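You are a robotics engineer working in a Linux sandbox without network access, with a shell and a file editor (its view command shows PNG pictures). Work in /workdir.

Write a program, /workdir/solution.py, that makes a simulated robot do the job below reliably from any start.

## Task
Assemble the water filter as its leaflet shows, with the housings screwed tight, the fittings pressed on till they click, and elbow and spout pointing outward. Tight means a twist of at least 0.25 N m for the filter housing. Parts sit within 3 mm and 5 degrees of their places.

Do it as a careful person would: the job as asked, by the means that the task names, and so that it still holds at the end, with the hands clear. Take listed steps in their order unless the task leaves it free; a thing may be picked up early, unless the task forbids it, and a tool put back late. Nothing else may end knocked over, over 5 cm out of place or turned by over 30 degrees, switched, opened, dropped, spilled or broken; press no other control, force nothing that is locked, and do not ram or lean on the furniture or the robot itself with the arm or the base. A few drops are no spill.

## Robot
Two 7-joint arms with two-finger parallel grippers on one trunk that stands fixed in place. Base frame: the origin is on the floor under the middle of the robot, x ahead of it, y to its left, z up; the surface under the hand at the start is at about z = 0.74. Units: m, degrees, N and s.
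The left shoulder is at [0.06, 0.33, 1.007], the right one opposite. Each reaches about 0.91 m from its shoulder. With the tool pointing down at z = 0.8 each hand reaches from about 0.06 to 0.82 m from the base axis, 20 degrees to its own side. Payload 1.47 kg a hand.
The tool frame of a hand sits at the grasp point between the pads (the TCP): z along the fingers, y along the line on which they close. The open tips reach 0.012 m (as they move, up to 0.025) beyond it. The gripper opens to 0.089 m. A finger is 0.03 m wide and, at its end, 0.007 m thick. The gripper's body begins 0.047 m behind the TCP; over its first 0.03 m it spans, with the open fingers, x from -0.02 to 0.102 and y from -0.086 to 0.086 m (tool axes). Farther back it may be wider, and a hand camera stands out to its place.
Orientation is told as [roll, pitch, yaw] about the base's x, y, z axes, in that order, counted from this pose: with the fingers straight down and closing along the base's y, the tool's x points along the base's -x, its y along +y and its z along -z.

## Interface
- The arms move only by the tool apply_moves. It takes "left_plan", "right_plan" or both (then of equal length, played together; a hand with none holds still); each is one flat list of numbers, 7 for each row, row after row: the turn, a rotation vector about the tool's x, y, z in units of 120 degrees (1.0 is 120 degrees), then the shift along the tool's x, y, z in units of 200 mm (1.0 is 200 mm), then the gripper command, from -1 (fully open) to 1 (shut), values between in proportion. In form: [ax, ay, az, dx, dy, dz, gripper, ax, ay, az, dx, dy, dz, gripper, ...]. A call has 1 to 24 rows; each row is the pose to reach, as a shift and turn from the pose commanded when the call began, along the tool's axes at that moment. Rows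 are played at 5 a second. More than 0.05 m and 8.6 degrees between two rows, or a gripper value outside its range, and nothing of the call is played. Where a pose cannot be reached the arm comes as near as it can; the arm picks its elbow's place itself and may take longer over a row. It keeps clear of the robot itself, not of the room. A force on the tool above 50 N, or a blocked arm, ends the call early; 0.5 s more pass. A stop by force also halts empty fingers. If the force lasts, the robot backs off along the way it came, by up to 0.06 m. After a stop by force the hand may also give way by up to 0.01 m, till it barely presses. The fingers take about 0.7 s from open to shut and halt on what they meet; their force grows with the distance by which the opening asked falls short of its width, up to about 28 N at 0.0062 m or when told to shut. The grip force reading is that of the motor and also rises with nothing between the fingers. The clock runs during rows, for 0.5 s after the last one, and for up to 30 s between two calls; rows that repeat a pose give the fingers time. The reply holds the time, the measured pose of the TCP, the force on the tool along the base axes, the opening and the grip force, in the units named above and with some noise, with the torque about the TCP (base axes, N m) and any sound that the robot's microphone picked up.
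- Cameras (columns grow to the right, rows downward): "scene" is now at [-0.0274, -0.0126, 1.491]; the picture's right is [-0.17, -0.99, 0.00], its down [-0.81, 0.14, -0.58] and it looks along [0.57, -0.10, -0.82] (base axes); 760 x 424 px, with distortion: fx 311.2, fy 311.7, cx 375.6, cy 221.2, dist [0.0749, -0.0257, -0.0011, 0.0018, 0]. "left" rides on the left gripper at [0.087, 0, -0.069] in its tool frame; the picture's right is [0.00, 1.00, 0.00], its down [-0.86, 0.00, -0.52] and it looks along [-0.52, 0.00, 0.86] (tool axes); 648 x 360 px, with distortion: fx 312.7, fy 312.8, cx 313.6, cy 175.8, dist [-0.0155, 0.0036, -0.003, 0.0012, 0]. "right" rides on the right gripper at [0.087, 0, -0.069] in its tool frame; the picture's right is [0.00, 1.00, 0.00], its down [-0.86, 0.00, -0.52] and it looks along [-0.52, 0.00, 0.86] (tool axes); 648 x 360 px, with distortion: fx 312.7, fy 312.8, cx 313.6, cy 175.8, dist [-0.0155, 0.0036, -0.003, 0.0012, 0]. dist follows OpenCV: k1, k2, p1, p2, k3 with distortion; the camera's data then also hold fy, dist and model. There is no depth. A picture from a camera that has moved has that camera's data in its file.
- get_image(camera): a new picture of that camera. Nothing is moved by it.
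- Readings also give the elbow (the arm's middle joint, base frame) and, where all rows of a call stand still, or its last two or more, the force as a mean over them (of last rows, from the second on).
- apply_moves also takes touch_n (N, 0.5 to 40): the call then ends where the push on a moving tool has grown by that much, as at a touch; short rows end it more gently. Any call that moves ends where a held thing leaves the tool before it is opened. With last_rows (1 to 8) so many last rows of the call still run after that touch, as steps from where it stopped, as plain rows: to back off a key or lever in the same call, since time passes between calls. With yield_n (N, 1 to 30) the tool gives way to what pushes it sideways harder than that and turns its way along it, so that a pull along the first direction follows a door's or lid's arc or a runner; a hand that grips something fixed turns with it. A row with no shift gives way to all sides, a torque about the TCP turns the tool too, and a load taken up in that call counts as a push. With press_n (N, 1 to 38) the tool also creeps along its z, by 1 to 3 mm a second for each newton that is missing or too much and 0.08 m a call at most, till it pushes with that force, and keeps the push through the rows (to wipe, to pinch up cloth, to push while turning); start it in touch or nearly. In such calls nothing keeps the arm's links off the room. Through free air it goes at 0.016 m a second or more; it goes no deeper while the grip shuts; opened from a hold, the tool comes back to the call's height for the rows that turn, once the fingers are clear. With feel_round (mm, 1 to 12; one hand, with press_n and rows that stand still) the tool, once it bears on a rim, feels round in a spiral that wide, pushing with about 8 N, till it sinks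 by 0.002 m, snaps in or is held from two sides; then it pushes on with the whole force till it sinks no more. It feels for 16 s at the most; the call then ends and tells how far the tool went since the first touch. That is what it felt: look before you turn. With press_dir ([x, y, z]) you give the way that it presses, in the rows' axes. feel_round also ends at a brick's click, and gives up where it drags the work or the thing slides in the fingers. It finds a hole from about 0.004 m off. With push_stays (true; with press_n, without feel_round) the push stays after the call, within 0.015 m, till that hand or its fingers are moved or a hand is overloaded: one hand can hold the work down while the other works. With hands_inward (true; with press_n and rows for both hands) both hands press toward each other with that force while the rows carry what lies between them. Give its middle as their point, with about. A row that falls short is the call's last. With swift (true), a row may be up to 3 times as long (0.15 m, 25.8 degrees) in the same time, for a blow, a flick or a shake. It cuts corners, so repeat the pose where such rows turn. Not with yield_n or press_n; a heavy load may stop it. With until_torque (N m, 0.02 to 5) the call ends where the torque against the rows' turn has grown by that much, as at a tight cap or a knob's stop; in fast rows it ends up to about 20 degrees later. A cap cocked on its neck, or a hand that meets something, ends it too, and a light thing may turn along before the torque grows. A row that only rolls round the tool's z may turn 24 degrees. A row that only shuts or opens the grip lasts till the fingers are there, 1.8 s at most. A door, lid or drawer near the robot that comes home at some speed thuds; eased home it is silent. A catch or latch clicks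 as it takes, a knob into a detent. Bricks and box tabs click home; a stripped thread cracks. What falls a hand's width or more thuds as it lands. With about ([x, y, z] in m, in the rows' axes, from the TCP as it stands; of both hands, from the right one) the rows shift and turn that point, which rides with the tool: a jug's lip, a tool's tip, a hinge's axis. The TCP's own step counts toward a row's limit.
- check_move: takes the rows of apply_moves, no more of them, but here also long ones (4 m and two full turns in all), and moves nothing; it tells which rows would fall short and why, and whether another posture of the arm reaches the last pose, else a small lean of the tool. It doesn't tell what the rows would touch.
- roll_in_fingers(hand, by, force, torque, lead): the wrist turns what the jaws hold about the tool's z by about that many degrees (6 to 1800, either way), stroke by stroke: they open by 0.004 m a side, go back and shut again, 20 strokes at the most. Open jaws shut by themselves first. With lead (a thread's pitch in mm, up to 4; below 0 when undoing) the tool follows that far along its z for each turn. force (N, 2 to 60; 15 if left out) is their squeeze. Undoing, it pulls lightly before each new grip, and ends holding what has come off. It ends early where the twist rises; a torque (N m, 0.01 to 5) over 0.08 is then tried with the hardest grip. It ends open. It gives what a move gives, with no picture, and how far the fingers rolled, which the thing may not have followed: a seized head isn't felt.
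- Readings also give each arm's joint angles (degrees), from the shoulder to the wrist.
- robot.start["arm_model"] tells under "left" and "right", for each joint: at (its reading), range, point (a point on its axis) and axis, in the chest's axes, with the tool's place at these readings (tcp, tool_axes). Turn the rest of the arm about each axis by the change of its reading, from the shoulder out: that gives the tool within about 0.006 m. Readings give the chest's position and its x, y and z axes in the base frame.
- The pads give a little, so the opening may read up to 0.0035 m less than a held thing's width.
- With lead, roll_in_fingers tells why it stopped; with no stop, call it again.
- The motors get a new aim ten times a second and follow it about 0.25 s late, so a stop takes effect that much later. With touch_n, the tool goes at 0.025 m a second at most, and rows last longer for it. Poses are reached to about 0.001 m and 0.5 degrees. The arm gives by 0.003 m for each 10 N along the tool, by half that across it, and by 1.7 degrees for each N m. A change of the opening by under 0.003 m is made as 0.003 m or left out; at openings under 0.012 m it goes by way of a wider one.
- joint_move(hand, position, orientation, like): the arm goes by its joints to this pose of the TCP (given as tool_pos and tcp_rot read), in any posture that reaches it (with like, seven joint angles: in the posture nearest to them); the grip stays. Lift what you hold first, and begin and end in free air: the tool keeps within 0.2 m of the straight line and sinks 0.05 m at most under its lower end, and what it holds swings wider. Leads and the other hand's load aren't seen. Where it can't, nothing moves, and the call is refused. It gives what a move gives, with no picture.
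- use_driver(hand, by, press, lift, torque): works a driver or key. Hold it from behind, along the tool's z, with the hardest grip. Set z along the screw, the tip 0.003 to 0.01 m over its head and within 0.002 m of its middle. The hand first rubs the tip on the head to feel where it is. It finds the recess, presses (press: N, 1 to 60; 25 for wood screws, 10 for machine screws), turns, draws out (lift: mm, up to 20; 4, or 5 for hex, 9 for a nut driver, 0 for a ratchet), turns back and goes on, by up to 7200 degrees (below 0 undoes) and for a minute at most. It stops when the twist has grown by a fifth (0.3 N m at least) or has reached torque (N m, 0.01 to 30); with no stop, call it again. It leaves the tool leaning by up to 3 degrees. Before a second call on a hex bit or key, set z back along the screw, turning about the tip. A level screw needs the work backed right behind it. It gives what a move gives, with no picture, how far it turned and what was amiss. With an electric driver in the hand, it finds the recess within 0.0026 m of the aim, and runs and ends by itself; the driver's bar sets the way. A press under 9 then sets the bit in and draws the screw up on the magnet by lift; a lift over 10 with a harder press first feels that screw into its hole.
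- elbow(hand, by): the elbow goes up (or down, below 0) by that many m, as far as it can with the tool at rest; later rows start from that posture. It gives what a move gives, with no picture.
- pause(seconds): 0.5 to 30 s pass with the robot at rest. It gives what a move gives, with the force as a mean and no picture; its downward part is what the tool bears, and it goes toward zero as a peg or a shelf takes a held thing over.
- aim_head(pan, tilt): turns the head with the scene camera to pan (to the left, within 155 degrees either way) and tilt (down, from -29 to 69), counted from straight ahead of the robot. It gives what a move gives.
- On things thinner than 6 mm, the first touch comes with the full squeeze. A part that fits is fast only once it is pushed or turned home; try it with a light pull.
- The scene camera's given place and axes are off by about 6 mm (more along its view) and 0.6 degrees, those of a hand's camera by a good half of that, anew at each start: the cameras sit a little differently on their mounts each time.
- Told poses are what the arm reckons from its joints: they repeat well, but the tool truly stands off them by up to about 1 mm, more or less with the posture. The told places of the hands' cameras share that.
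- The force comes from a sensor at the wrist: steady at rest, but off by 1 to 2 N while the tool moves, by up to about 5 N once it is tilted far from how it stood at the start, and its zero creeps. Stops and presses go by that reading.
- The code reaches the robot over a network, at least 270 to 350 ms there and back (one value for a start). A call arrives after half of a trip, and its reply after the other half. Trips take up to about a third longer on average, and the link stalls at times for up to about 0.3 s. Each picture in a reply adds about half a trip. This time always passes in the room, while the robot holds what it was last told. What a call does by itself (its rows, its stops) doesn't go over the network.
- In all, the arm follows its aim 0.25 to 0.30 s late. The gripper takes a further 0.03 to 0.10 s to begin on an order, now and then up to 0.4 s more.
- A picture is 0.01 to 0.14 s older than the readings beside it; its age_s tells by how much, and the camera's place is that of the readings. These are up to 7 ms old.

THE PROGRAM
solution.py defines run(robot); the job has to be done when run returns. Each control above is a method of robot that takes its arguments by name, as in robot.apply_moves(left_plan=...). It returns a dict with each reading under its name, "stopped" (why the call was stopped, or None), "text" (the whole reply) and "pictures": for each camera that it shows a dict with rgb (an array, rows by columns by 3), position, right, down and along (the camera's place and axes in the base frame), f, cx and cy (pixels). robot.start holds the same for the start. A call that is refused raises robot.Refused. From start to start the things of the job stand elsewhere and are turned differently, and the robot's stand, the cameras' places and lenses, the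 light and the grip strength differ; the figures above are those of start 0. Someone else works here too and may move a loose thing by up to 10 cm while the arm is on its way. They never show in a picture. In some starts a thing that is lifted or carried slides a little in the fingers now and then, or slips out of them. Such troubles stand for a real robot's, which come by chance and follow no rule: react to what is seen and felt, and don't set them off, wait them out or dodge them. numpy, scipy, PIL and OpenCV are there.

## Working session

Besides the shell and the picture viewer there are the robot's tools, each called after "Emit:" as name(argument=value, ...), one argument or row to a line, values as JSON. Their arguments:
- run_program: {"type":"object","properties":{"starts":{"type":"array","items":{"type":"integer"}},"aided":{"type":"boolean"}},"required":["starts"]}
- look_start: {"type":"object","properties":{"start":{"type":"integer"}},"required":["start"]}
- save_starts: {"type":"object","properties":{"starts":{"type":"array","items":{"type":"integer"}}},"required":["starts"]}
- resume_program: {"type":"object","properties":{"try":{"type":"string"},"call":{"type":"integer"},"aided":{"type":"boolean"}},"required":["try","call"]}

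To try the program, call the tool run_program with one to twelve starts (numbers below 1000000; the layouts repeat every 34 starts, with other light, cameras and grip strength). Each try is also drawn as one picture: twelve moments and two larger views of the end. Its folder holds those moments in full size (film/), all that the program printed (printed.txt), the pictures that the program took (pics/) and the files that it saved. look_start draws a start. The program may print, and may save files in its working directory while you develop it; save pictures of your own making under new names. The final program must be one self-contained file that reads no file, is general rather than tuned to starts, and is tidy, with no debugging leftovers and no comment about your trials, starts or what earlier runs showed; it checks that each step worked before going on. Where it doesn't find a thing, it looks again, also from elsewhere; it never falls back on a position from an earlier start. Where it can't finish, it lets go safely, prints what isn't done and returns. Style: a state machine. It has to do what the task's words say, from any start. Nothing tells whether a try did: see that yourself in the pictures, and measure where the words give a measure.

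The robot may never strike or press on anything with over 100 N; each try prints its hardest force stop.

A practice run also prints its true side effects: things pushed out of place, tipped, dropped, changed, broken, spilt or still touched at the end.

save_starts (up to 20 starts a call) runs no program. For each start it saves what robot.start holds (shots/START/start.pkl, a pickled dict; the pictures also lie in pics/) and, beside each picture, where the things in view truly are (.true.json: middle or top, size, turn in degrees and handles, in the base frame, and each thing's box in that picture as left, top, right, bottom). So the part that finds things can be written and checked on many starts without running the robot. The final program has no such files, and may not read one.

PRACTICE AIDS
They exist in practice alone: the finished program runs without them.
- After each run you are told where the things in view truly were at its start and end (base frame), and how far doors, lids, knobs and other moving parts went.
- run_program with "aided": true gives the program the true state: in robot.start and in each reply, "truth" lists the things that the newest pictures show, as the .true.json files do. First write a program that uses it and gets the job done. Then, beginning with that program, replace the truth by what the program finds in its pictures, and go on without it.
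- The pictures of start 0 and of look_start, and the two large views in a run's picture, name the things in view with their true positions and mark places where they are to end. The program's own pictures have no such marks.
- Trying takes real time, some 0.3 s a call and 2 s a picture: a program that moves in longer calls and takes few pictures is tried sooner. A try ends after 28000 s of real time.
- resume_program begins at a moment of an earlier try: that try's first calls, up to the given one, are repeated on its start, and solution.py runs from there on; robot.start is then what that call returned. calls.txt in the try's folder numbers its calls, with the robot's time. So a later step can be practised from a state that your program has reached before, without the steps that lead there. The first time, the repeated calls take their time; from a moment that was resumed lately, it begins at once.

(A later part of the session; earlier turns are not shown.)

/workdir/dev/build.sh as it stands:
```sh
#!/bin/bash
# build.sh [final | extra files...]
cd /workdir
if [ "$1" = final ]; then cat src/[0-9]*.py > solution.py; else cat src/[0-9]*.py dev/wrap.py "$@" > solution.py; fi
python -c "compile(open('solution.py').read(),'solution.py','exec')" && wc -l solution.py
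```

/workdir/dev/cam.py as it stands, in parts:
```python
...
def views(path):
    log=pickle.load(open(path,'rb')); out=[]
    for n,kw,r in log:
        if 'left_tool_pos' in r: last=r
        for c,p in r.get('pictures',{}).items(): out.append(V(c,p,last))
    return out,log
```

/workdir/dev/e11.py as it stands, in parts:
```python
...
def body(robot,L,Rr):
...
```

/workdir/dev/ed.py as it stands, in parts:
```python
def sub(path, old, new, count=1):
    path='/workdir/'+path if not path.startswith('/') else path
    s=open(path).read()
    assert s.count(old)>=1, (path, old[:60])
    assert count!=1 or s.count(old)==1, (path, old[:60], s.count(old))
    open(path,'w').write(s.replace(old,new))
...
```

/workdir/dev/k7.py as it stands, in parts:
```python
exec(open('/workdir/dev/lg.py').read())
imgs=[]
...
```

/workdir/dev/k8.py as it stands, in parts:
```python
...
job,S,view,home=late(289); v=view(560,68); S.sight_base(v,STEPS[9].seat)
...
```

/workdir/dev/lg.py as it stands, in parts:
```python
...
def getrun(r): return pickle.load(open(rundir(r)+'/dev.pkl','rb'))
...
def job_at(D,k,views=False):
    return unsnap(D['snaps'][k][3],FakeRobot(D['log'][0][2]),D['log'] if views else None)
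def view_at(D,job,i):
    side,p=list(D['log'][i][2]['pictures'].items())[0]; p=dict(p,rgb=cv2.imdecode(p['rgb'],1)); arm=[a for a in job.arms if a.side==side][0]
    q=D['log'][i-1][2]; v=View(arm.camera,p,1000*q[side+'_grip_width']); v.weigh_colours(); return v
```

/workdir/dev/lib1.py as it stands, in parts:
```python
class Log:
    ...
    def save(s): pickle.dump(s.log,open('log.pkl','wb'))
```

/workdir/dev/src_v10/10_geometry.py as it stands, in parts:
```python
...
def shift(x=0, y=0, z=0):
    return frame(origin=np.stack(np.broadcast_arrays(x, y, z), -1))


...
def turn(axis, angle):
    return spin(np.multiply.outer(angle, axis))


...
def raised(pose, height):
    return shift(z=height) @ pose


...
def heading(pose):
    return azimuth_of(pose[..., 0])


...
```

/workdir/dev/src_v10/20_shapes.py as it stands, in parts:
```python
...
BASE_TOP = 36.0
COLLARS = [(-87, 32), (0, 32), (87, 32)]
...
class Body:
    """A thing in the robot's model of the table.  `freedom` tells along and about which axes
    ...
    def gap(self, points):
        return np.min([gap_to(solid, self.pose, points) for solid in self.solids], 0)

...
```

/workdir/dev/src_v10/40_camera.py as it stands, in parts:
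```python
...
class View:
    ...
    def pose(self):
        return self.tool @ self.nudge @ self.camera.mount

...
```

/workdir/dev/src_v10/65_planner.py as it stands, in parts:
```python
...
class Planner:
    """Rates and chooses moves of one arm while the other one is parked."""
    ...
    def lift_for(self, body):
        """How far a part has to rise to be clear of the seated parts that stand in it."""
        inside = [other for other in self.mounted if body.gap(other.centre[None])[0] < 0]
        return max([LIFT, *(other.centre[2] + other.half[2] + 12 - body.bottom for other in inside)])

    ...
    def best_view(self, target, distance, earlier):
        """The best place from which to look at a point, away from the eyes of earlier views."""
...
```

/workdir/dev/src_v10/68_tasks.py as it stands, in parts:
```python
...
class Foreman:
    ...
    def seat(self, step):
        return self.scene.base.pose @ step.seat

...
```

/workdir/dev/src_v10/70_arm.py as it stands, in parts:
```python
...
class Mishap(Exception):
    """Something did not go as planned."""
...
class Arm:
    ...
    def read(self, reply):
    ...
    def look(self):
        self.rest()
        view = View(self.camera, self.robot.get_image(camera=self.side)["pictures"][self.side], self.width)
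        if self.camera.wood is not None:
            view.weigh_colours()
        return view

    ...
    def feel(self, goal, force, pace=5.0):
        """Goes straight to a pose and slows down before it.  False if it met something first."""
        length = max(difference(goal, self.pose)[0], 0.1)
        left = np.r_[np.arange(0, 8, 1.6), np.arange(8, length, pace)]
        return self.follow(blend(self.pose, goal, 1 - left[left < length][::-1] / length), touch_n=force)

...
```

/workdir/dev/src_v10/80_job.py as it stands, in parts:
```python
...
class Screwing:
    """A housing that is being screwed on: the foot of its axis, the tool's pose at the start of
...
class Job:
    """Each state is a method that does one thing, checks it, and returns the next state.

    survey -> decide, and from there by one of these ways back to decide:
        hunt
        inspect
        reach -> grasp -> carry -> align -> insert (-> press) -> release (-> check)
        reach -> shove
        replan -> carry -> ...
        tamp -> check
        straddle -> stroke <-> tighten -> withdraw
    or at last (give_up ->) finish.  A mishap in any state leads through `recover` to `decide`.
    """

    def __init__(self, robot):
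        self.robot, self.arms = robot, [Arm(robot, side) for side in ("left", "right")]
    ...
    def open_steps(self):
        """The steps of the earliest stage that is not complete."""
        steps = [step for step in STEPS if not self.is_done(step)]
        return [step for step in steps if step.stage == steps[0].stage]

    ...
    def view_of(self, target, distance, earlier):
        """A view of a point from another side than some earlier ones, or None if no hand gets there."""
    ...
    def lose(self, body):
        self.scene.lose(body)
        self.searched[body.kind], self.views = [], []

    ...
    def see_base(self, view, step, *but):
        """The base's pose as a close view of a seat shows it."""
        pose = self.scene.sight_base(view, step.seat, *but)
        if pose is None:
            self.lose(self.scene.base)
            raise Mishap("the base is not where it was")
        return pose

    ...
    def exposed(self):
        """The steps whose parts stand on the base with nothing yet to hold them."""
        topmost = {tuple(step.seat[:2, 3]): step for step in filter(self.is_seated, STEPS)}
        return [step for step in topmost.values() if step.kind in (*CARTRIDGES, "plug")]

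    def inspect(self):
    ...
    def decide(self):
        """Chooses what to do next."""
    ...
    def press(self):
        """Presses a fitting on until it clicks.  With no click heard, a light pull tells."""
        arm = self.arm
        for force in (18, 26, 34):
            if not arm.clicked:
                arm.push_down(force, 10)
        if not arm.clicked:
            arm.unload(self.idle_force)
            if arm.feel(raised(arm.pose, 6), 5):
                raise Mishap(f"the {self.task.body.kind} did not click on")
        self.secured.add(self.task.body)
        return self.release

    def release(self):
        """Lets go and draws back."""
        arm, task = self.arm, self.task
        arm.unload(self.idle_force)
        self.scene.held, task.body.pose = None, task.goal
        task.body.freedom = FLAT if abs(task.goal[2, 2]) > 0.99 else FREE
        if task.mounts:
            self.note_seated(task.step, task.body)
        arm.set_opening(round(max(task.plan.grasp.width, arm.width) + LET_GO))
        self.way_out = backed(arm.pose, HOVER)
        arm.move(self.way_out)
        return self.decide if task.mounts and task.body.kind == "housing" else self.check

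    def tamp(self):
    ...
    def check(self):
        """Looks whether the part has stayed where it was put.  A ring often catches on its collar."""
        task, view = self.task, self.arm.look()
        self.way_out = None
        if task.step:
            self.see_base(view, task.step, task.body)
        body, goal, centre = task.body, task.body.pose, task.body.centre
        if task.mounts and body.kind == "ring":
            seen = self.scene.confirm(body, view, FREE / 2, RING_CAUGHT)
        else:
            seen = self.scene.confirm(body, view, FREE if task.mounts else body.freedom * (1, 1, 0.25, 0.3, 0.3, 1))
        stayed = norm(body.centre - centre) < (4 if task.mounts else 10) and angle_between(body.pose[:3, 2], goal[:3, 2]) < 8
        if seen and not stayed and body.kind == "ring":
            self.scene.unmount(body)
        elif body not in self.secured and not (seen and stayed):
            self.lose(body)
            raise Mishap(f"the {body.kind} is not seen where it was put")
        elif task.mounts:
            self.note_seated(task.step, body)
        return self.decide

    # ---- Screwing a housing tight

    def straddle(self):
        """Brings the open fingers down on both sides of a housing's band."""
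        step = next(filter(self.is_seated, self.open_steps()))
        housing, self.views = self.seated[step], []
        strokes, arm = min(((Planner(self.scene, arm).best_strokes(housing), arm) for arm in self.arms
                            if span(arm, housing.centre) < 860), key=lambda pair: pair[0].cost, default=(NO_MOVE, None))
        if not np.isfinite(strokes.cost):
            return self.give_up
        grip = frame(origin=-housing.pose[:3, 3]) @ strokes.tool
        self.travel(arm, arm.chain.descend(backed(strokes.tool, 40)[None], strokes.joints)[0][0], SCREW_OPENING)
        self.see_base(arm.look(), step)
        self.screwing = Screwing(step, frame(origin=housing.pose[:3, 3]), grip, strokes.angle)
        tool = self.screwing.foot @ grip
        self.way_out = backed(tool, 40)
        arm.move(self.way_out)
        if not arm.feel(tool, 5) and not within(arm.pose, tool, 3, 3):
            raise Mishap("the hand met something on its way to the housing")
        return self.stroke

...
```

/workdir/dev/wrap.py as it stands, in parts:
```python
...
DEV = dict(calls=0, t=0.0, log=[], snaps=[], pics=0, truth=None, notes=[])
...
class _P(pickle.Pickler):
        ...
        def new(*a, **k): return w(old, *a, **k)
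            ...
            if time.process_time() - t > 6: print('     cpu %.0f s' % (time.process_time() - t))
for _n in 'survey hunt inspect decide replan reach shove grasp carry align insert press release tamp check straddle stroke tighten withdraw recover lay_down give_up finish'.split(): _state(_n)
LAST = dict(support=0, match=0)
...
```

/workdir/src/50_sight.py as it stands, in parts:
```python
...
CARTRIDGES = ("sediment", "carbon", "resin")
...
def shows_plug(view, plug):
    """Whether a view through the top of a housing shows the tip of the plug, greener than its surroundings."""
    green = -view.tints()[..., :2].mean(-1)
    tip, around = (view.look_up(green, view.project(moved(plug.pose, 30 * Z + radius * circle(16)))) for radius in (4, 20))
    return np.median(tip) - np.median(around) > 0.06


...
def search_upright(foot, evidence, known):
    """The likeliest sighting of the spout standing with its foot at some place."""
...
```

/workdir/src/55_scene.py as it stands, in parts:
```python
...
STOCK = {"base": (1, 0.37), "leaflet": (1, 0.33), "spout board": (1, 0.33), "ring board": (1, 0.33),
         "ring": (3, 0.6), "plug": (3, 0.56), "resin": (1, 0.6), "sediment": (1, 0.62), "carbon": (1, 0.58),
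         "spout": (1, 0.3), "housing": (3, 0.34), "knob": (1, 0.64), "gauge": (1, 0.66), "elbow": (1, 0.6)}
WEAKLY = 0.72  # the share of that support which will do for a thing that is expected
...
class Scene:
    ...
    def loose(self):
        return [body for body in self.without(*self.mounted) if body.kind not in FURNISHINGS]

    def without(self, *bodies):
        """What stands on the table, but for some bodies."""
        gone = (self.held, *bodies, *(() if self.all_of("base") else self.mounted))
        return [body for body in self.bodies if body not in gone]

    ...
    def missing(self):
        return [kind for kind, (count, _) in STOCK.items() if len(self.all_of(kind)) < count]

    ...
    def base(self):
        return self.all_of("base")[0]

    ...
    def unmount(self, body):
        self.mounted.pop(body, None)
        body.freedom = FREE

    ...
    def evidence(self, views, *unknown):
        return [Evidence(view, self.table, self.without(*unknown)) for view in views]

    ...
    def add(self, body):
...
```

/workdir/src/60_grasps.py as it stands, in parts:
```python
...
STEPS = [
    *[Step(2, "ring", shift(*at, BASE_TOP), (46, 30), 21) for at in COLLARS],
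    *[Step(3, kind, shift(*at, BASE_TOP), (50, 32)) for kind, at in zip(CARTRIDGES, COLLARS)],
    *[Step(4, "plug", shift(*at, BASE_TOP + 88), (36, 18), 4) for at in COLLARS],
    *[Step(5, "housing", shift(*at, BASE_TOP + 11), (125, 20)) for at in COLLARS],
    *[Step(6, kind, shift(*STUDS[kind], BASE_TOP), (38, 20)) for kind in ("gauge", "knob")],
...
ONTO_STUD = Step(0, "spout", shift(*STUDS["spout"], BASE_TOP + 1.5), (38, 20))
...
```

```bash
cd /workdir; export OMP_NUM_THREADS=1 OPENBLAS_NUM_THREADS=1; cat > /tmp/e.py <<'EOF'
exec(open('/workdir/dev/ed.py').read())
J='src/80_job.py'
sub(J,'''        reach -> grasp -> carry -> align -> insert (-> press) -> release (-> check)
''','''        reach -> grasp -> carry -> align -> insert (-> press) -> release (-> check or take_bearings)
''')
sub(J,'''        """The steps whose parts stand on the base with nothing yet to hold them."""
        topmost = {tuple(step.seat[:2, 3]): step for step in filter(self.is_seated, STEPS)}
        return [step for step in topmost.values() if step.kind in (*CARTRIDGES, "plug")]
''','''        """The steps whose parts stand on the base with nothing yet over them."""
        topmost = {tuple(step.seat[:2, 3]): step for step in filter(self.is_seated, STEPS)}
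        return [step for step in topmost.values() if step.kind in (*CARTRIDGES, "plug")
                and all(other.gap(self.seated[step].centre) > 0 for other in self.scene.loose())]
''')
sub(J,'''            if arm.feel(raised(arm.pose, 6), 5):
''','''            if any(arm.feel(raised(arm.pose, 6), 5) for _ in range(2)):
''')
sub(J,'''        return self.decide if task.mounts and task.body.kind == "housing" else self.check
''','''        if task.step is ONTO_STUD:
            return self.take_bearings
        return self.decide if task.mounts and task.body.kind == "housing" else self.check
''')
sub(J,'''        elif body not in self.secured and not (seen and stayed):
''','''        elif not (seen and stayed or body in self.secured and self.arm.clicked):
''')
sub(J,'''    # ---- Screwing a housing tight
''','''    def take_bearings(self):
        """Looks from several sides which way the spout points, as it stands loosely on its stud."""
        spout, self.views = self.task.body, []
        for _ in range(3):
            if view := self.view_of(spout.centre, 330, [view.eye for view in self.views]):
                self.views.append(view)
        found = search_upright(spout.pose, self.scene.evidence(self.views, spout), self.scene.without(spout))
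        if found.support < WEAKLY * STOCK["spout"][1]:
            self.lose(spout)
            raise Mishap("the spout does not stand on its stud")
        spout.pose = found.body.pose
        return self.decide

    # ---- Screwing a housing tight
''')
sub(J,'''        """Brings the open fingers down on both sides of a housing's band."""
''','''        """Makes sure that a housing has its plug in it, and brings the open fingers down beside its band."""
''')
sub(J,'''        self.see_base(arm.look(), step)
        self.screwing = Screwing(''','''        view, below = arm.look(), STEPS[STEPS.index(step) - len(COLLARS)]
        self.see_base(view, step)
        is_loose = self.screwing is None or self.screwing.step is not step
        if is_loose and self.misses[below] < 2 and not shows_plug(view, self.seated[below]):
            self.misses[below] += 1
            self.scene.unmount(housing)
            self.lose(self.seated[below])
            raise Mishap("there is no plug under the housing")
        self.screwing = Screwing(''')
sub('dev/wrap.py','tamp check straddle','tamp check take_bearings straddle')
EOF
python /tmp/e.py; grep -n "def gap" -A8 src/20_shapes.py; dev/build.sh; cat dev/k8.py | head -40; cat dev/held_eval.py | head -40
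```

```text
19:def gap_to(solid, pose, points):
20-    """Signed distances of points from a solid that belongs to a body at this pose."""
21-    place = pose @ solid.pose
22-    local = np.abs((points - place[:3, 3]) @ place[:3, :3])
23-    if solid.is_round:
24-        radial = np.hypot(local[..., 0], local[..., 1])
25-        sides = [np.maximum(radial - solid.half[0], solid.bore - radial) if solid.bore else radial - solid.half[0],
26-                 local[..., 2] - solid.half[2]]
27-    else:
--
172:    def gap(self, points):
173-        return np.min([gap_to(solid, self.pose, points) for solid in self.solids], 0)
174-
175-    def ball_gaps(self, balls, far):
176-        """The gap to each of an array of balls; those that are surely far off count as `far`."""
177-        boxed = np.abs((balls[..., :3] - self.centre) @ self.pose[:3, :3]) - self.half
178-        near = (boxed < (balls[..., 3:] + far)).all(-1)
179-        gaps = np.full(near.shape, float(far))
180-        gaps[near] = np.minimum(self.gap(balls[near][:, :3]) - balls[near][:, 3], far)
2844 solution.py
exec(open('/workdir/dev/kk.py').read())
for s,ns,close in ((296,((869,0),(872,0),(875,0)),880),(295,((828,32),(831,32),(834,32)),838)):
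    job,S,view,home=late(s); V=[view(*n) for n in ns]; ev=S.evidence(V); known=S.without()
    fs=list(S.sightings('spout',V))
    for f in fs: print('sup %.2f match %.2f merit %.2f'%(f.support,f.match,f.merit),roll(f.body.pose),S.could_rest(f.body),f.body.freedom)
    S.find('spout',V); sp=S.all_of('spout')[0]; v=view(close,32); print(S.confirm(sp,v,sp.freedom*(1,1,.25,.3,.3,1),SPOUT_ROLLS),roll(sp.pose))
job,S,view,home=late(289); v=view(560,68); S.sight_base(v,STEPS[9].seat)
for st in STEPS[6:8]:
    seat=S.base.pose@st.seat; g=-v.tints()[...,:2].mean(-1); print(np.median(v.look_up(g,v.project(moved(seat,30*Z+4*circle(16)))))-np.median(v.look_up(g,v.project(moved(seat,30*Z+20*circle(16))))))
exec(open('/workdir/dev/load.py').read())
def samples(kind):
    for o in pickle.load(open('/workdir/dev/held_%s.pkl'%kind,'rb')):
        p=dict(o['pic'],rgb=cv2.imdecode(o['pic']['rgb'],1)); cam=Camera(p); cam.mount,cam.wood=o['mount'],o['wood']
        yield o,View(cam,p,o['opening'])
def evaluate(kind,verbose=3.5,S=None):
    E=[]
    for n,(o,v) in enumerate(S or samples(kind)):
        sc=Scene(None); sc.held=Body(kind,np.eye(4)); T=1000*np.array(o['truth']['centre'])
        pose,slid=sc.sight_held(v,v.tool,o['as_taken'])
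        e0=T-point_of(v.tool@o['as_taken'],sc.held.middle)
        if pose is None: print(n,o['run'],o['log'],'NONE',e0); E.append((np.nan,)*3+(norm(e0),)); continue
        e=T-point_of(v.tool@pose,sc.held.middle); tl=tilt(v.tool@pose); dt=min(abs(tl-o['truth']['tilt']),abs(180-tl-o['truth']['tilt']))
        E.append((norm(e[:2]),abs(e[2]),dt,norm(e0)))
        if verbose and (norm(e[:2])>verbose or abs(e[2])>verbose+1 or dt>3): print(n,o['run'],o['log'],'seat' if o['seat'] else '    ','lean %.0f'%(180-tilt(o['grasp'])),'prior',e0,'err',e,'dtilt %.0f'%dt,'slid' if slid else '')
    E=np.array(E); print(kind,len(E),'median',np.nanmedian(E,0),'90%',np.nanpercentile(E,90,0),'lat>3.5: %d, z>5: %d, none %d'%((E[:,0]>3.5).sum(),(E[:,1]>5).sum(),np.isnan(E[:,0]).sum()))
    return E
if __name__=='__main__' and sys.argv[0].endswith('held_eval.py'):
    for kind in sys.argv[1:]: evaluate(kind)
```

```bash
cd /workdir; export OMP_NUM_THREADS=1 OPENBLAS_NUM_THREADS=1; grep -n '"housing":' -A3 src/20_shapes.py | head; head -20 dev/load.py; nohup python dev/held_eval.py spout elbow gauge knob plug ring housing sediment > /tmp/held_new.txt 2>&1 &
```

```text
111:    "housing": [rod(26.1, 0, 93, "glass"), rod(28, 93, 115, "blue"), rod(26, 115, 124, "glass")],
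112-    "gauge": [rod(17, 34, 34.3, "white"), rod(17, 21, 34, "chrome"), rod(8, 0, 21, "chrome")],
113-    "knob": [rod(13.7, 0, 24, "blue"), rod(4.5, -0.15, 0.05, "black")],
114-    "elbow": [rod(10, 0, 32, "grey"), rod(7.5, 6, 34, "grey", shift(z=23) @ turn(Y, 90))],
--
129:CLOSE_UPS = {"housing": [rod(26.1, 13, 87, "clear"), rod(27.3, 0, 13, "clear"), rod(23.3, 0, 120, "clear"),
130-                         rod(27.3, 87, 120, "clear"), rod(24, 123.9, 124, "clear"), rod(28.1, 93, 115, "blue", bore=27)]}
131-FURNISHINGS = ("leaflet", "base", "ring board", "spout board")
132-FLAT, FREE = np.array([1.0, 1, 0, 0, 0, 1]), np.ones(6)
import glob,pickle,time,os,sys
import numpy as np
np.set_printoptions(precision=1,suppress=True,linewidth=170)
for _f in sorted(glob.glob('/workdir/src/[0-9]*.py')): exec(compile(open(_f).read(),_f,'exec'))
KIND={'filter base':'base','sealing ring':'ring','sediment cartridge':'sediment','carbon cartridge':'carbon','resin cartridge':'resin','cartridge plug':'plug','filter housing':'housing','inlet elbow':'elbow','pressure gauge':'gauge','flow knob':'knob','filter spout':'spout'}
def surveys(): return sorted(glob.glob('/workdir/runs/*/survey.pkl'),key=sid)
def sid(f): return int(f.split('start')[1].split('/')[0])
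def raw_survey(f):
    d=pickle.load(open(f,'rb')); s=d['start']
    cams={k:Camera(s['pictures'][k]) for k in ('left','right')}
    views=[View(cams[k],s['pictures'][k],1000*s[k+'_grip_width']) for k in cams]
    views+=[View(cams[k],p['pictures'][k],1000*r[k+'_grip_width']) for k,r,p in d['views']]
    return s,cams,views
def prep(f):
    s,cams,views=raw_survey(f); c=f[:-4]+'_cal2.pkl'
    if not os.path.exists(c):
        for cam in cams.values(): place_mount(cam,[v for v in views if v.camera is cam])
        reconcile(views,list(cams.values())); pickle.dump(({k:v.mount for k,v in cams.items()},[v.nudge for v in views]),open(c,'wb'))
    M,N=pickle.load(open(c,'rb'))
    for k in cams: cams[k].mount=M[k]; find_wood(cams[k],[v for v in views if v.camera is cams[k]])
```

Emit:
run_program(
  starts=[289,295,296],
)

```text
start 289: the program ran to its end; ended at 1639 s after 737 calls; force stops 0; side effects: none; picture: runs/042_start289/film.png
truly, at the start (base frame, m): filter base middle [0.61, 0.04, 0.771], turned -1.0 degrees; sealing ring middle [0.586, 0.43, 0.758], turned -88.0 degrees; sediment cartridge middle [0.742, 0.357, 0.798], turned 68.0 degrees; cartridge plug middle [0.671, 0.415, 0.765], turned -88.0 degrees; sealing ring middle [0.588, 0.343, 0.758], turned -88.0 degrees; carbon cartridge middle [0.66, 0.557, 0.79], turned -90.0 degrees; cartridge plug middle [0.707, 0.292, 0.762], turned 166.0 degrees; sealing ring middle [0.591, 0.256, 0.758], turned -88.0 degrees; resin cartridge middle [0.89, 0.504, 0.79], turned -73.0 degrees; cartridge plug middle [0.528, 0.16, 0.755], turned 168.0 degrees; filter housing middle [0.71, -0.43, 0.768], turned -94.0 degrees; filter housing middle [0.732, -0.25, 0.776], turned 93.0 degrees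; filter housing middle [0.779, -0.062, 0.768], turned 96.0 degrees; inlet elbow middle [0.491, -0.261, 0.749], turned 97.0 degrees; pressure gauge middle [0.596, -0.22, 0.765], turned 66.0 degrees; flow knob middle [0.595, -0.083, 0.752], turned -13.0 degrees
truly, at the end (base frame, m): filter base middle [0.609, 0.042, 0.771], turned -1.0 degrees; sealing ring middle [0.522, 0.075, 0.778], turned -99.0 degrees; sediment cartridge middle [0.522, 0.075, 0.826], turned -6.0 degrees; cartridge plug middle [0.61, 0.074, 0.879], turned -146.0 degrees; sealing ring middle [0.61, 0.074, 0.778], turned -87.0 degrees; carbon cartridge middle [0.61, 0.073, 0.826], turned -167.0 degrees; cartridge plug middle [0.523, 0.075, 0.879], turned -177.0 degrees; sealing ring middle [0.697, 0.072, 0.778], turned -165.0 degrees; resin cartridge middle [0.696, 0.073, 0.826], turned -141.0 degrees; cartridge plug middle [0.697, 0.073, 0.879], turned -137.0 degrees; filter housing middle [0.697, 0.073, 0.843], turned -116.0 degrees; filter housing middle [0.61, 0.074, 0.843], turned -100.0 degrees; filter housing middle [0.523, 0.075, 0.843], turned 121.0 degrees; inlet elbow middle [0.492, -0.007, 0.792], turned -1.0 degrees; pressure gauge middle [0.569, -0.008, 0.793], turned 60.0 degrees; flow knob middle [0.644, -0.009, 0.788], turned -21.0 degrees
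1 mishaps; ['The filter is assembled.'] []  real 1708 s, sim 1639 s

start 295: the program ran to its end; ended at 1628 s after 747 calls; force stops 0; side effects: none; picture: runs/042_start295/film.png
truly, at the start (base frame, m): filter base middle [0.473, -0.035, 0.771], turned 0.0 degrees; sealing ring middle [0.424, 0.38, 0.758], turned -94.0 degrees; sediment cartridge middle [0.596, 0.24, 0.798], turned 113.0 degrees; cartridge plug middle [0.58, 0.336, 0.763], turned 68.0 degrees; sealing ring middle [0.418, 0.293, 0.758], turned -94.0 degrees; carbon cartridge middle [0.328, 0.315, 0.79], turned -172.0 degrees; cartridge plug middle [0.531, 0.255, 0.762], turned -134.0 degrees; sealing ring middle [0.412, 0.206, 0.758], turned -94.0 degrees; resin cartridge middle [0.686, 0.46, 0.79], turned 134.0 degrees; cartridge plug middle [0.392, 0.076, 0.755], turned 5.0 degrees; filter housing middle [0.68, -0.397, 0.768], turned 88.0 degrees; filter housing middle [0.583, -0.349, 0.776], turned -88.0 degrees; filter housing middle [0.458, -0.469, 0.768], turned 162.0 degrees; inlet elbow middle [0.336, -0.431, 0.749], turned 102.0 degrees; pressure gauge middle [0.484, -0.258, 0.765], turned -121.0 degrees; flow knob middle [0.34, -0.242, 0.752], turned -75.0 degrees
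truly, at the end (base frame, m): filter base middle [0.468, -0.033, 0.771], turned 0.0 degrees; sealing ring middle [0.382, 0.0, 0.778], turned -96.0 degrees; sediment cartridge middle [0.382, -0.001, 0.826], turned 108.0 degrees; cartridge plug middle [0.383, 0.0, 0.879], turned -5.0 degrees; sealing ring middle [0.469, -0.001, 0.778], turned -158.0 degrees; carbon cartridge middle [0.469, -0.001, 0.826], turned -148.0 degrees; cartridge plug middle [0.469, 0.0, 0.879], turned -152.0 degrees; sealing ring middle [0.555, -0.002, 0.778], turned -65.0 degrees; resin cartridge middle [0.556, -0.002, 0.826], turned 132.0 degrees; cartridge plug middle [0.556, -0.002, 0.879], turned -16.0 degrees; filter housing middle [0.468, -0.001, 0.843], turned -177.0 degrees; filter housing middle [0.555, -0.002, 0.843], turned -72.0 degrees; filter housing middle [0.381, -0.001, 0.843], turned -116.0 degrees; inlet elbow middle [0.351, -0.083, 0.792], turned 2.0 degrees; pressure gauge middle [0.428, -0.083, 0.793], turned 145.0 degrees; flow knob middle [0.503, -0.083, 0.788], turned -108.0 degrees
1 mishaps; ['The filter is assembled.'] []  real 1744 s, sim 1628 s

start 296: the program ran to its end; ended at 1965 s after 894 calls; force stops 0; side effects: filter housing2 on the floor; picture: runs/042_start296/film.png
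truly, at the start (base frame, m): filter base middle [0.555, -0.104, 0.771], turned -91.0 degrees; sealing ring middle [0.42, 0.292, 0.758], turned -90.0 degrees; sediment cartridge middle [0.567, 0.207, 0.798], turned 167.0 degrees; cartridge plug middle [0.587, 0.146, 0.763], turned 19.0 degrees; sealing ring middle [0.42, 0.205, 0.758], turned -90.0 degrees; carbon cartridge middle [0.402, 0.378, 0.79], turned -23.0 degrees; cartridge plug middle [0.59, 0.274, 0.763], turned 64.0 degrees; sealing ring middle [0.42, 0.118, 0.758], turned -90.0 degrees; resin cartridge middle [0.495, 0.402, 0.79], turned -58.0 degrees; cartridge plug middle [0.376, 0.028, 0.755], turned -34.0 degrees; filter housing middle [0.387, -0.147, 0.768], turned -107.0 degrees; filter housing middle [0.596, -0.406, 0.776], turned 47.0 degrees; filter housing middle [0.335, -0.479, 0.768], turned -145.0 degrees; inlet elbow middle [0.346, -0.541, 0.749], turned -3.0 degrees; pressure gauge middle [0.486, -0.336, 0.765], turned 104.0 degrees; flow knob middle [0.552, -0.298, 0.76], turned -6.0 degrees
truly, at the end (base frame, m): filter base middle [0.558, -0.102, 0.771], turned -92.0 degrees; sealing ring middle [0.587, -0.19, 0.778], turned 179.0 degrees; sediment cartridge middle [0.593, -0.016, 0.826], turned 150.0 degrees; cartridge plug middle [0.59, -0.103, 0.879], turned -21.0 degrees; sealing ring middle [0.591, -0.103, 0.778], turned -142.0 degrees; carbon cartridge middle [0.591, -0.103, 0.826], turned -127.0 degrees; cartridge plug middle [0.587, -0.19, 0.879], turned -59.0 degrees; sealing ring middle [0.593, -0.016, 0.778], turned -119.0 degrees; resin cartridge middle [0.588, -0.19, 0.826], turned 124.0 degrees; cartridge plug middle [0.593, -0.016, 0.879], turned -61.0 degrees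; filter housing middle [0.593, -0.016, 0.843], turned -177.0 degrees; filter housing middle [0.59, -0.103, 0.843], turned -177.0 degrees; inlet elbow middle [0.346, -0.541, 0.749], turned -3.0 degrees; pressure gauge middle [0.486, -0.334, 0.765], turned 104.0 degrees; flow knob middle [0.625, -0.371, 0.76], turned -5.0 degrees; filter spout middle [0.509, -0.445, 0.836], turned 82.0 degrees
2 mishaps; ['Not done: housing (stage 5), gauge (stag'] []  real 1878 s, sim 1965 s
```

```bash
cd /workdir; cat /tmp/held_new.txt | grep median; for s in 289 295 296; do echo "=== $s"; grep -n -B14 -A6 "^While" runs/042_start$s/trace.txt | cut -c1-190; grep -n "thud" runs/042_start$s/trace.txt | cut -c1-200; done
```

```text
spout 4 median [1.4 0.3 0.6 1.8] 90% [2.2 0.4 0.9 2.7] lat>3.5: 0, z>5: 0, none 0
elbow 134 median [1.3 0.5 0.8 1.3] 90% [2.7 1.9 1.7 2.4] lat>3.5: 4, z>5: 0, none 0
gauge 69 median [1.4 0.5 0.4 1. ] 90% [2.7 2.2 1.5 1.7] lat>3.5: 1, z>5: 0, none 0
knob 99 median [1.3 0.5 0.8 1.4] 90% [2.4 1.2 2.8 2.4] lat>3.5: 1, z>5: 0, none 0
plug 221 median [1.1 0.4 0.8 1.3] 90% [2.1 1.5 4.3 2.3] lat>3.5: 1, z>5: 0, none 0
ring 217 median [1.  0.9 0.7 1.3] 90% [1.7 1.8 1.6 2.3] lat>3.5: 0, z>5: 0, none 0
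housing 339 median [1.4 0.9 0.6 2.7] 90% [2.6 2.5 1.6 5.7] lat>3.5: 12, z>5: 20, none 0
sediment 72 median [1.2 0.5 0.5 1.5] 90% [2.1 1.1 0.9 2.4] lat>3.5: 0, z>5: 0, none 0
=== 289
404-     ! 597 apply_moves {'press_n': 18} ['heard: snap']
405-     {'press_n': 18} turned -0 moved [-0.1  0.  -1.5] F [-8.4 -5.2 15.6] Tz -0.01 w 33.6
406-  1304 s call 597 snap 167 release height -1.8 F [-8.1 -5.2 16.3] w 33.6
407-  1311 s call 602 snap 168 check 
408-     base sup 0.65 [ 0.3 -0.6 -0. ] [0.03, 0.1, 0.28] 
409-     confirm gauge True sup 0.78 match -0.00 [ 0.2  0.1 -0.4] [ 1.  -1.8 -0. ] 
410-  1312 s call 604 snap 169 decide 
411-  1312 s call 604 snap 170 inspect 
412-  1312 s call 604 snap 171 decide 
413-     cpu 20 s
414-== right elbow ASIDE [ 657.9 -178.4  757.5] tilt 90 cost 6.5 lean 5/0 w44 at [ 490.  -260.2  749.2] tilt 88
415-  1312 s call 604 snap 172 reach 
416-     route room 35 2
417-     confirm elbow False sup 0.12 match -1.00 [0. 0. 0.] [-0. -0.  0.] 
418:While in 'reach': things near the elbow are not where they were
419-  1342 s call 610 snap 173 recover 
420-  1345 s call 611 snap 174 decide 
421-  1345 s call 611 snap 175 hunt missing ['elbow']
422-     route room 35 2
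423-     find elbow True [ 485.3 -327.2  750. ] sup 0.27 match 0.43 
424-  1358 s call 621 snap 176 decide 
=== 295
177-     held sup 0.84 0.81 0.70 0.59 0.27  [ 0.3 -0.5  0. ] [ 0.1 -0.2  0.1]  log 265
178-     base sup 0.61 [ 0.3  0.  -0.4] [0.08, -0.06, 0.01] 
179-   508 s call 267 snap 73 insert 
180-     ! 268 apply_moves {'touch_n': 4} ['stopped in row 13 (left hand): the force on the tool changed by as much as was asked']
181-   512 s call 268 snap 74 release height 1.5 F [0.2 0.2 0.8] w 16.1
182-   515 s call 270 snap 75 check 
183-     base sup 0.65 [-0.1 -0.1 -0.3] [0.04, -0.09, 0.09] 
184-     confirm plug True sup 0.80 match 0.95 [1.  0.3 0.8] [ 1.  -0.6 -0. ] 
185-   517 s call 272 snap 76 decide 
186-== left plug step 6 cost 2.0 lean 1/0 w16 at [578.8 335.9 763.3] tilt 1
187-   517 s call 272 snap 77 reach 
188-     confirm plug True sup 0.69 match 0.96 [ 0.4 -0.2  0.1] [ 0.2  1.  -0.2] 
189-   522 s call 276 snap 78 grasp 
190-     ! 280 apply_moves {'touch_n': 20} ['stopped in row 9 (left hand): the held thing left the tool']
191:While in 'grasp': the held thing left the tool
192-   532 s call 280 snap 79 recover 
193-   536 s call 282 snap 80 decide 
194-   536 s call 282 snap 81 hunt missing ['plug']
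195-     find plug True [578.1 337.4 762.8] sup 0.31 match 0.51 
196-   548 s call 291 snap 82 decide 
197-   548 s call 291 snap 83 inspect 
=== 296
254-     base sup 0.63 [4.2 1.7 0.3] [0.06, 0.08, -1.06] 
255-   750 s call 375 snap 100 decide 
256-   750 s call 375 snap 101 inspect 
257-     base sup 0.64 [-1.2  1.2  0.2] [0.09, 0.18, 0.03] 
258-     confirm plug True sup 0.70 match 0.92 [-0.2 -0.3 -0.5] [ 0.2 -0.9  0. ] 
259-     base sup 0.62 [-0.3 -0.1  0.2] [0.01, -0.03, -0.06] 
260-     confirm plug True sup 0.68 match 0.96 [-0.1 -0.1 -0.1] [ 0.  -0.2 -0. ] 
261-   763 s call 383 snap 102 decide 
262-     cpu 8 s
263-== right housing step 10 cost 6.6 lean 45/45 w56 at [ 334.7 -479.2  769.7] tilt 90
264-   763 s call 383 snap 103 reach 
265-     confirm housing True sup 0.55 match 0.54 [1.1 0.7 0.1] [ 0.9 -0.6 -0.2] 
266-   779 s call 388 snap 104 grasp 
267-     ! 392 apply_moves {'touch_n': 20} ['stopped in row 10 (right hand): the held thing left the tool']
268:While in 'grasp': the held thing left the tool
269-   789 s call 392 snap 105 recover 
270-     ! 393 pause {'seconds': 1.5} ['heard: thud, thud']
271-   792 s call 394 snap 106 decide 
272-   792 s call 394 snap 107 hunt missing ['housing']
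273-     find housing False [467  84 815] sup 0.12 match -0.39 
274-   805 s call 403 snap 108 decide 
275-   805 s call 403 snap 109 hunt missing ['housing']
276-     find housing False [595 -14 816 593 -19 837] sup 0.20 match 0.11 
277-     cpu 6 s
278-   824 s call 413 snap 110 decide 
279-   824 s call 413 snap 111 hunt missing ['housing']
280-     find housing False [ 504 -454  775  478 -434  810] sup 0.00 match -0.03 
281-   850 s call 423 snap 112 decide 
282-   850 s call 423 snap 113 hunt missing ['housing']
283-     find housing False [595 -14 835] sup 0.24 match -0.28 
284-     cpu 7 s
285-   868 s call 432 snap 114 decide 
286-   868 s call 432 snap 115 hunt missing ['housing']
287-     route room 35 2
288-     ! 441 apply_moves {'touch_n': 10} ['stopped in row 18 (right hand): the force on the tool changed by as much as was asked']
289:While in 'hunt': the right hand met something on its way
290-   895 s call 441 snap 116 recover 
291-   900 s call 443 snap 117 decide 
292-   900 s call 443 snap 118 hunt missing ['housing']
293-     route room 35 2
294-     find housing False [594 -14 815] sup 0.41 match -0.10 
295-     cpu 7 s
270:     ! 393 pause {'seconds': 1.5} ['heard: thud, thud']
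```

View /workdir/runs/042_start296/film.png

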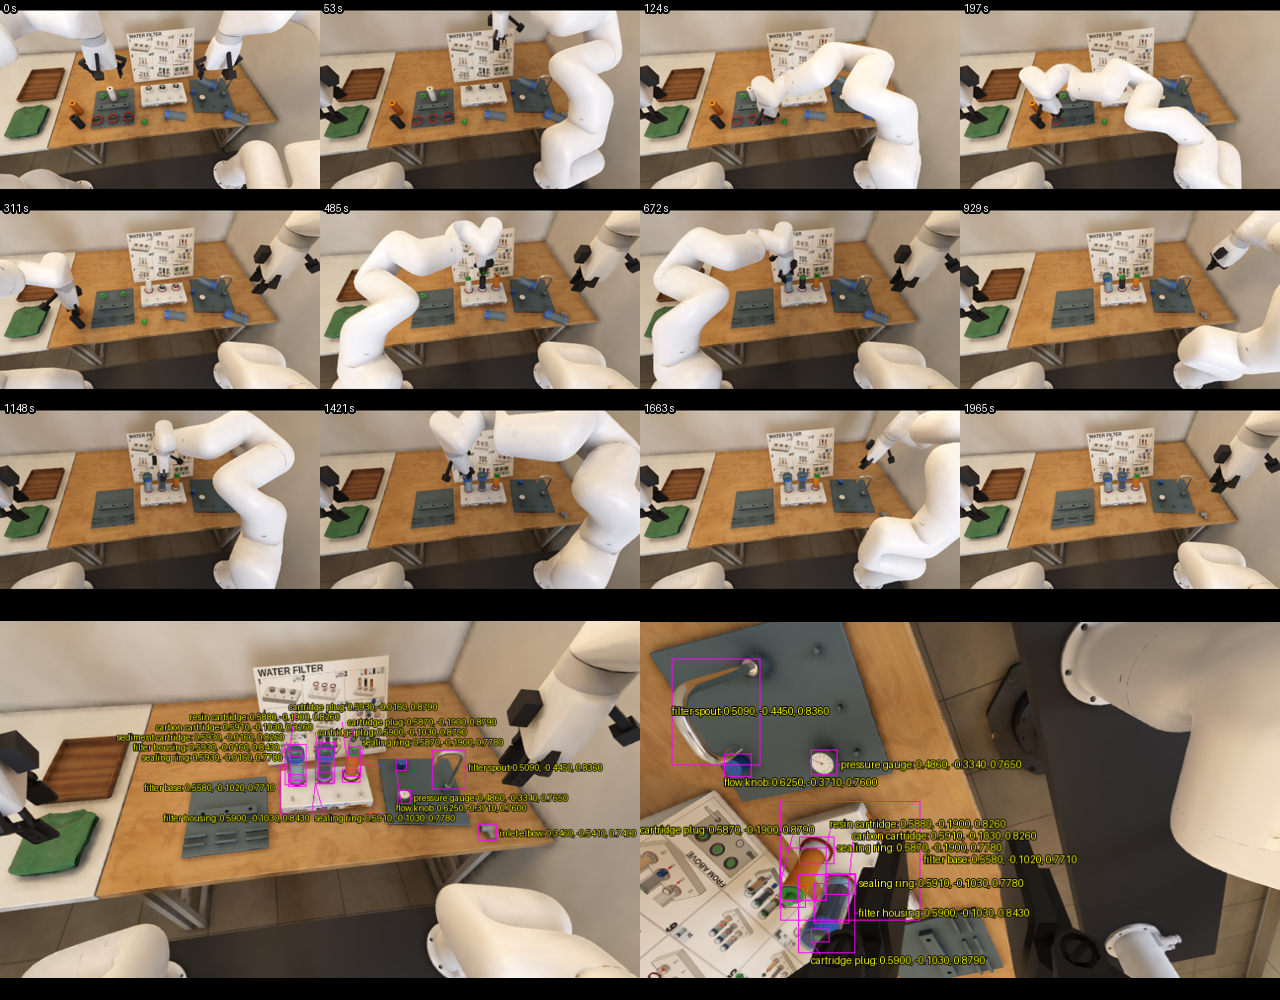

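```bash
cd /workdir; export OMP_NUM_THREADS=1 OPENBLAS_NUM_THREADS=1; cat > dev/ends.py <<'EOF'
import sys,glob
from PIL import Image, ImageDraw
tiles=[]
for d in sorted(glob.glob('/workdir/runs/%s_start*'%sys.argv[1])):
    im=Image.open(sorted(glob.glob(d+'/film/*.png'))[-1]).convert('RGB'); w,h=im.size
    t=im.crop((int(.3*w),int(.2*h),int(.7*w),int(.75*h))).resize((456,350),Image.LANCZOS); ImageDraw.Draw(t).text((4,4),d.split('start')[-1],fill=(255,0,0)); tiles.append(t)
c=min(4,len(tiles)); out=Image.new('RGB',(456*c,350*((len(tiles)+c-1)//c)))
for i,t in enumerate(tiles): out.paste(t,(456*(i%c),350*(i//c)))
out.save('/workdir/view/a.png')
EOF
python dev/ends.py 042
cat > dev/k9.py <<'EOF'
exec(open('/workdir/dev/lg.py').read())
D=getrun('042_start289')
names=[s[0] for s in D['snaps']]
k=[i for i,n in enumerate(names) if n=='straddle'][-1]
job=job_at(D,k); S=job.scene
step=next(filter(job.is_seated,job.open_steps())); below=STEPS[STEPS.index(step)-3]; housing=job.seated[step]; plug=job.seated[below]
print(step.seat[:3,3],below.kind,below.seat[:3,3])
S.unmount(housing); job.lose(plug); print(job.decide().__name__, S.missing())
plug=Body('plug',S.base.pose@shift(-60,-25,BASE_TOP)); S.add(plug); job.mishaps+=1
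print([ (s.kind,s.seat[:2,3]) for s in job.exposed()])
t=time.time(); print(job.decide().__name__); st=job.decide(); print(st.__name__, job.task.body.kind, job.task.step, job.task.goal[:3,3], job.task.plan.cost, Planner(S,job.task.arm).lift_for(job.task.body), time.time()-t)
housing.pose=job.task.goal; job.decide(); st=job.decide(); print(st.__name__, job.task.body.kind, job.task.step and STEPS.index(job.task.step), job.task.plan.cost)
EOF
timeout 200 python dev/k9.py &
cat > dev/k10.py <<'EOF'
exec(open('/workdir/dev/lg.py').read())
D=getrun('042_start295')
names=[s[0] for s in D['snaps']]
ks=[i for i,n in enumerate(names) if n=='check']
for k in ks[-2:]:
    job=job_at(D,k)
    if job.task.body.kind=='spout': break
print(job.task.body.kind); S=job.scene; spout=job.task.body; S.unmount(spout)
pics=[i for i in range(D['snaps'][k][2],len(D['log'])) if D['log'][i][0]=='get_image']; print(pics)
V=iter([view_at(D,job,i) for i in pics[:3]]+[None]*3)
for arm in job.arms: print(arm.side, Planner(S,arm).best_view(spout.centre,330,[]).cost)
job.view_of=lambda *a: next(V)
true=heading(spout.pose); spout.pose=spout.pose@turn(Z,170)
try: print(job.take_bearings().__name__, true, heading(spout.pose))
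except Mishap as e: print('mishap',e)
EOF
timeout 200 python dev/k10.py; wait; grep -h "confirm spout" runs/042*/trace.txt
```

```text
spout
[745]
left 0.5675296559346078
right 0.227584174344445
decide -0.9017022988090938 -2.1902928856599626
[-87.  32.  47.] plug [-87.  32. 124.]
hunt ['plug']
[]
inspect
reach housing None [510.  259.9 740. ] 0.8838722839754831 101.0 1.972226858139038
reach plug 6 2.0994039238836857
     confirm spout True sup 0.46 match 0.40 [ 0.1  0.1 -0. ] [-0.   0.   1.2] 
     confirm spout True sup 0.46 match 0.09 [ 0.1 -0.2 -0.3] [ 0.1 -0.4 -0.1] 
     confirm spout True sup 0.58 match 0.41 [ 0.1 -0.3 -0. ] [-0.  -0.   0.7] 
     confirm spout True sup 0.52 match 0.06 [ 0.8 -0.7  0.1] [-0.2 -0.6 -2.2] 
```

View /workdir/view/a.png

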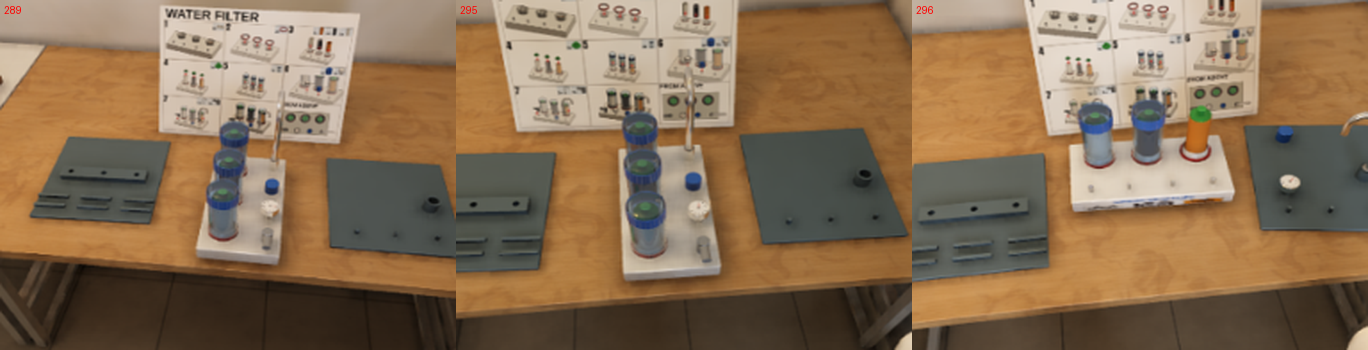

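```bash
cd /workdir; dev/build.sh final; cp -r src dev/src_v11; cp solution.py dev/final_v11.py; python - <<'EOF'
import re,ast,collections
s=open('/workdir/solution.py').read(); t=ast.parse(s)
names=collections.Counter(re.findall(r'[A-Za-z_]\w*',s))
defs=[n.name for n in ast.walk(t) if isinstance(n,(ast.FunctionDef,ast.ClassDef))]+[n.id for x in t.body if isinstance(x,ast.Assign) for y in x.targets for n in ast.walk(y) if isinstance(n,ast.Name)]
print('unused',[d for d in defs if names[d]<2]); print('longest',max(map(len,s.split('\n'))))
print([l for l in s.split('\n') if re.search(r'\bopen\(|pickle|truth|trial|DEV|print\(',l)])
EOF
python -m pyflakes solution.py 2>/dev/null | head; head -20 solution.py
```

```text
2677 solution.py
unused ['__post_init__']
longest 141
['                print(f"While in \'{state.__name__}\': {mishap}")', '        print("Not done: " + ", ".join(undone) if undone else "The filter is assembled.")']
"""Assembles the water filter shown on the leaflet.

The program is a state machine (see `Job`).  It builds a model of the table from the hand
cameras, plans every pick and placement against that model, and checks each step by touch,
sound or sight before it goes on.  Lengths are in millimetres and angles in degrees; they are
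converted only where the robot is called.
"""
import copy
import functools
import heapq
import itertools
from collections import Counter, defaultdict, namedtuple
from dataclasses import dataclass

import cv2
import numpy as np
from scipy import ndimage
from scipy.spatial.transform import Rotation
```

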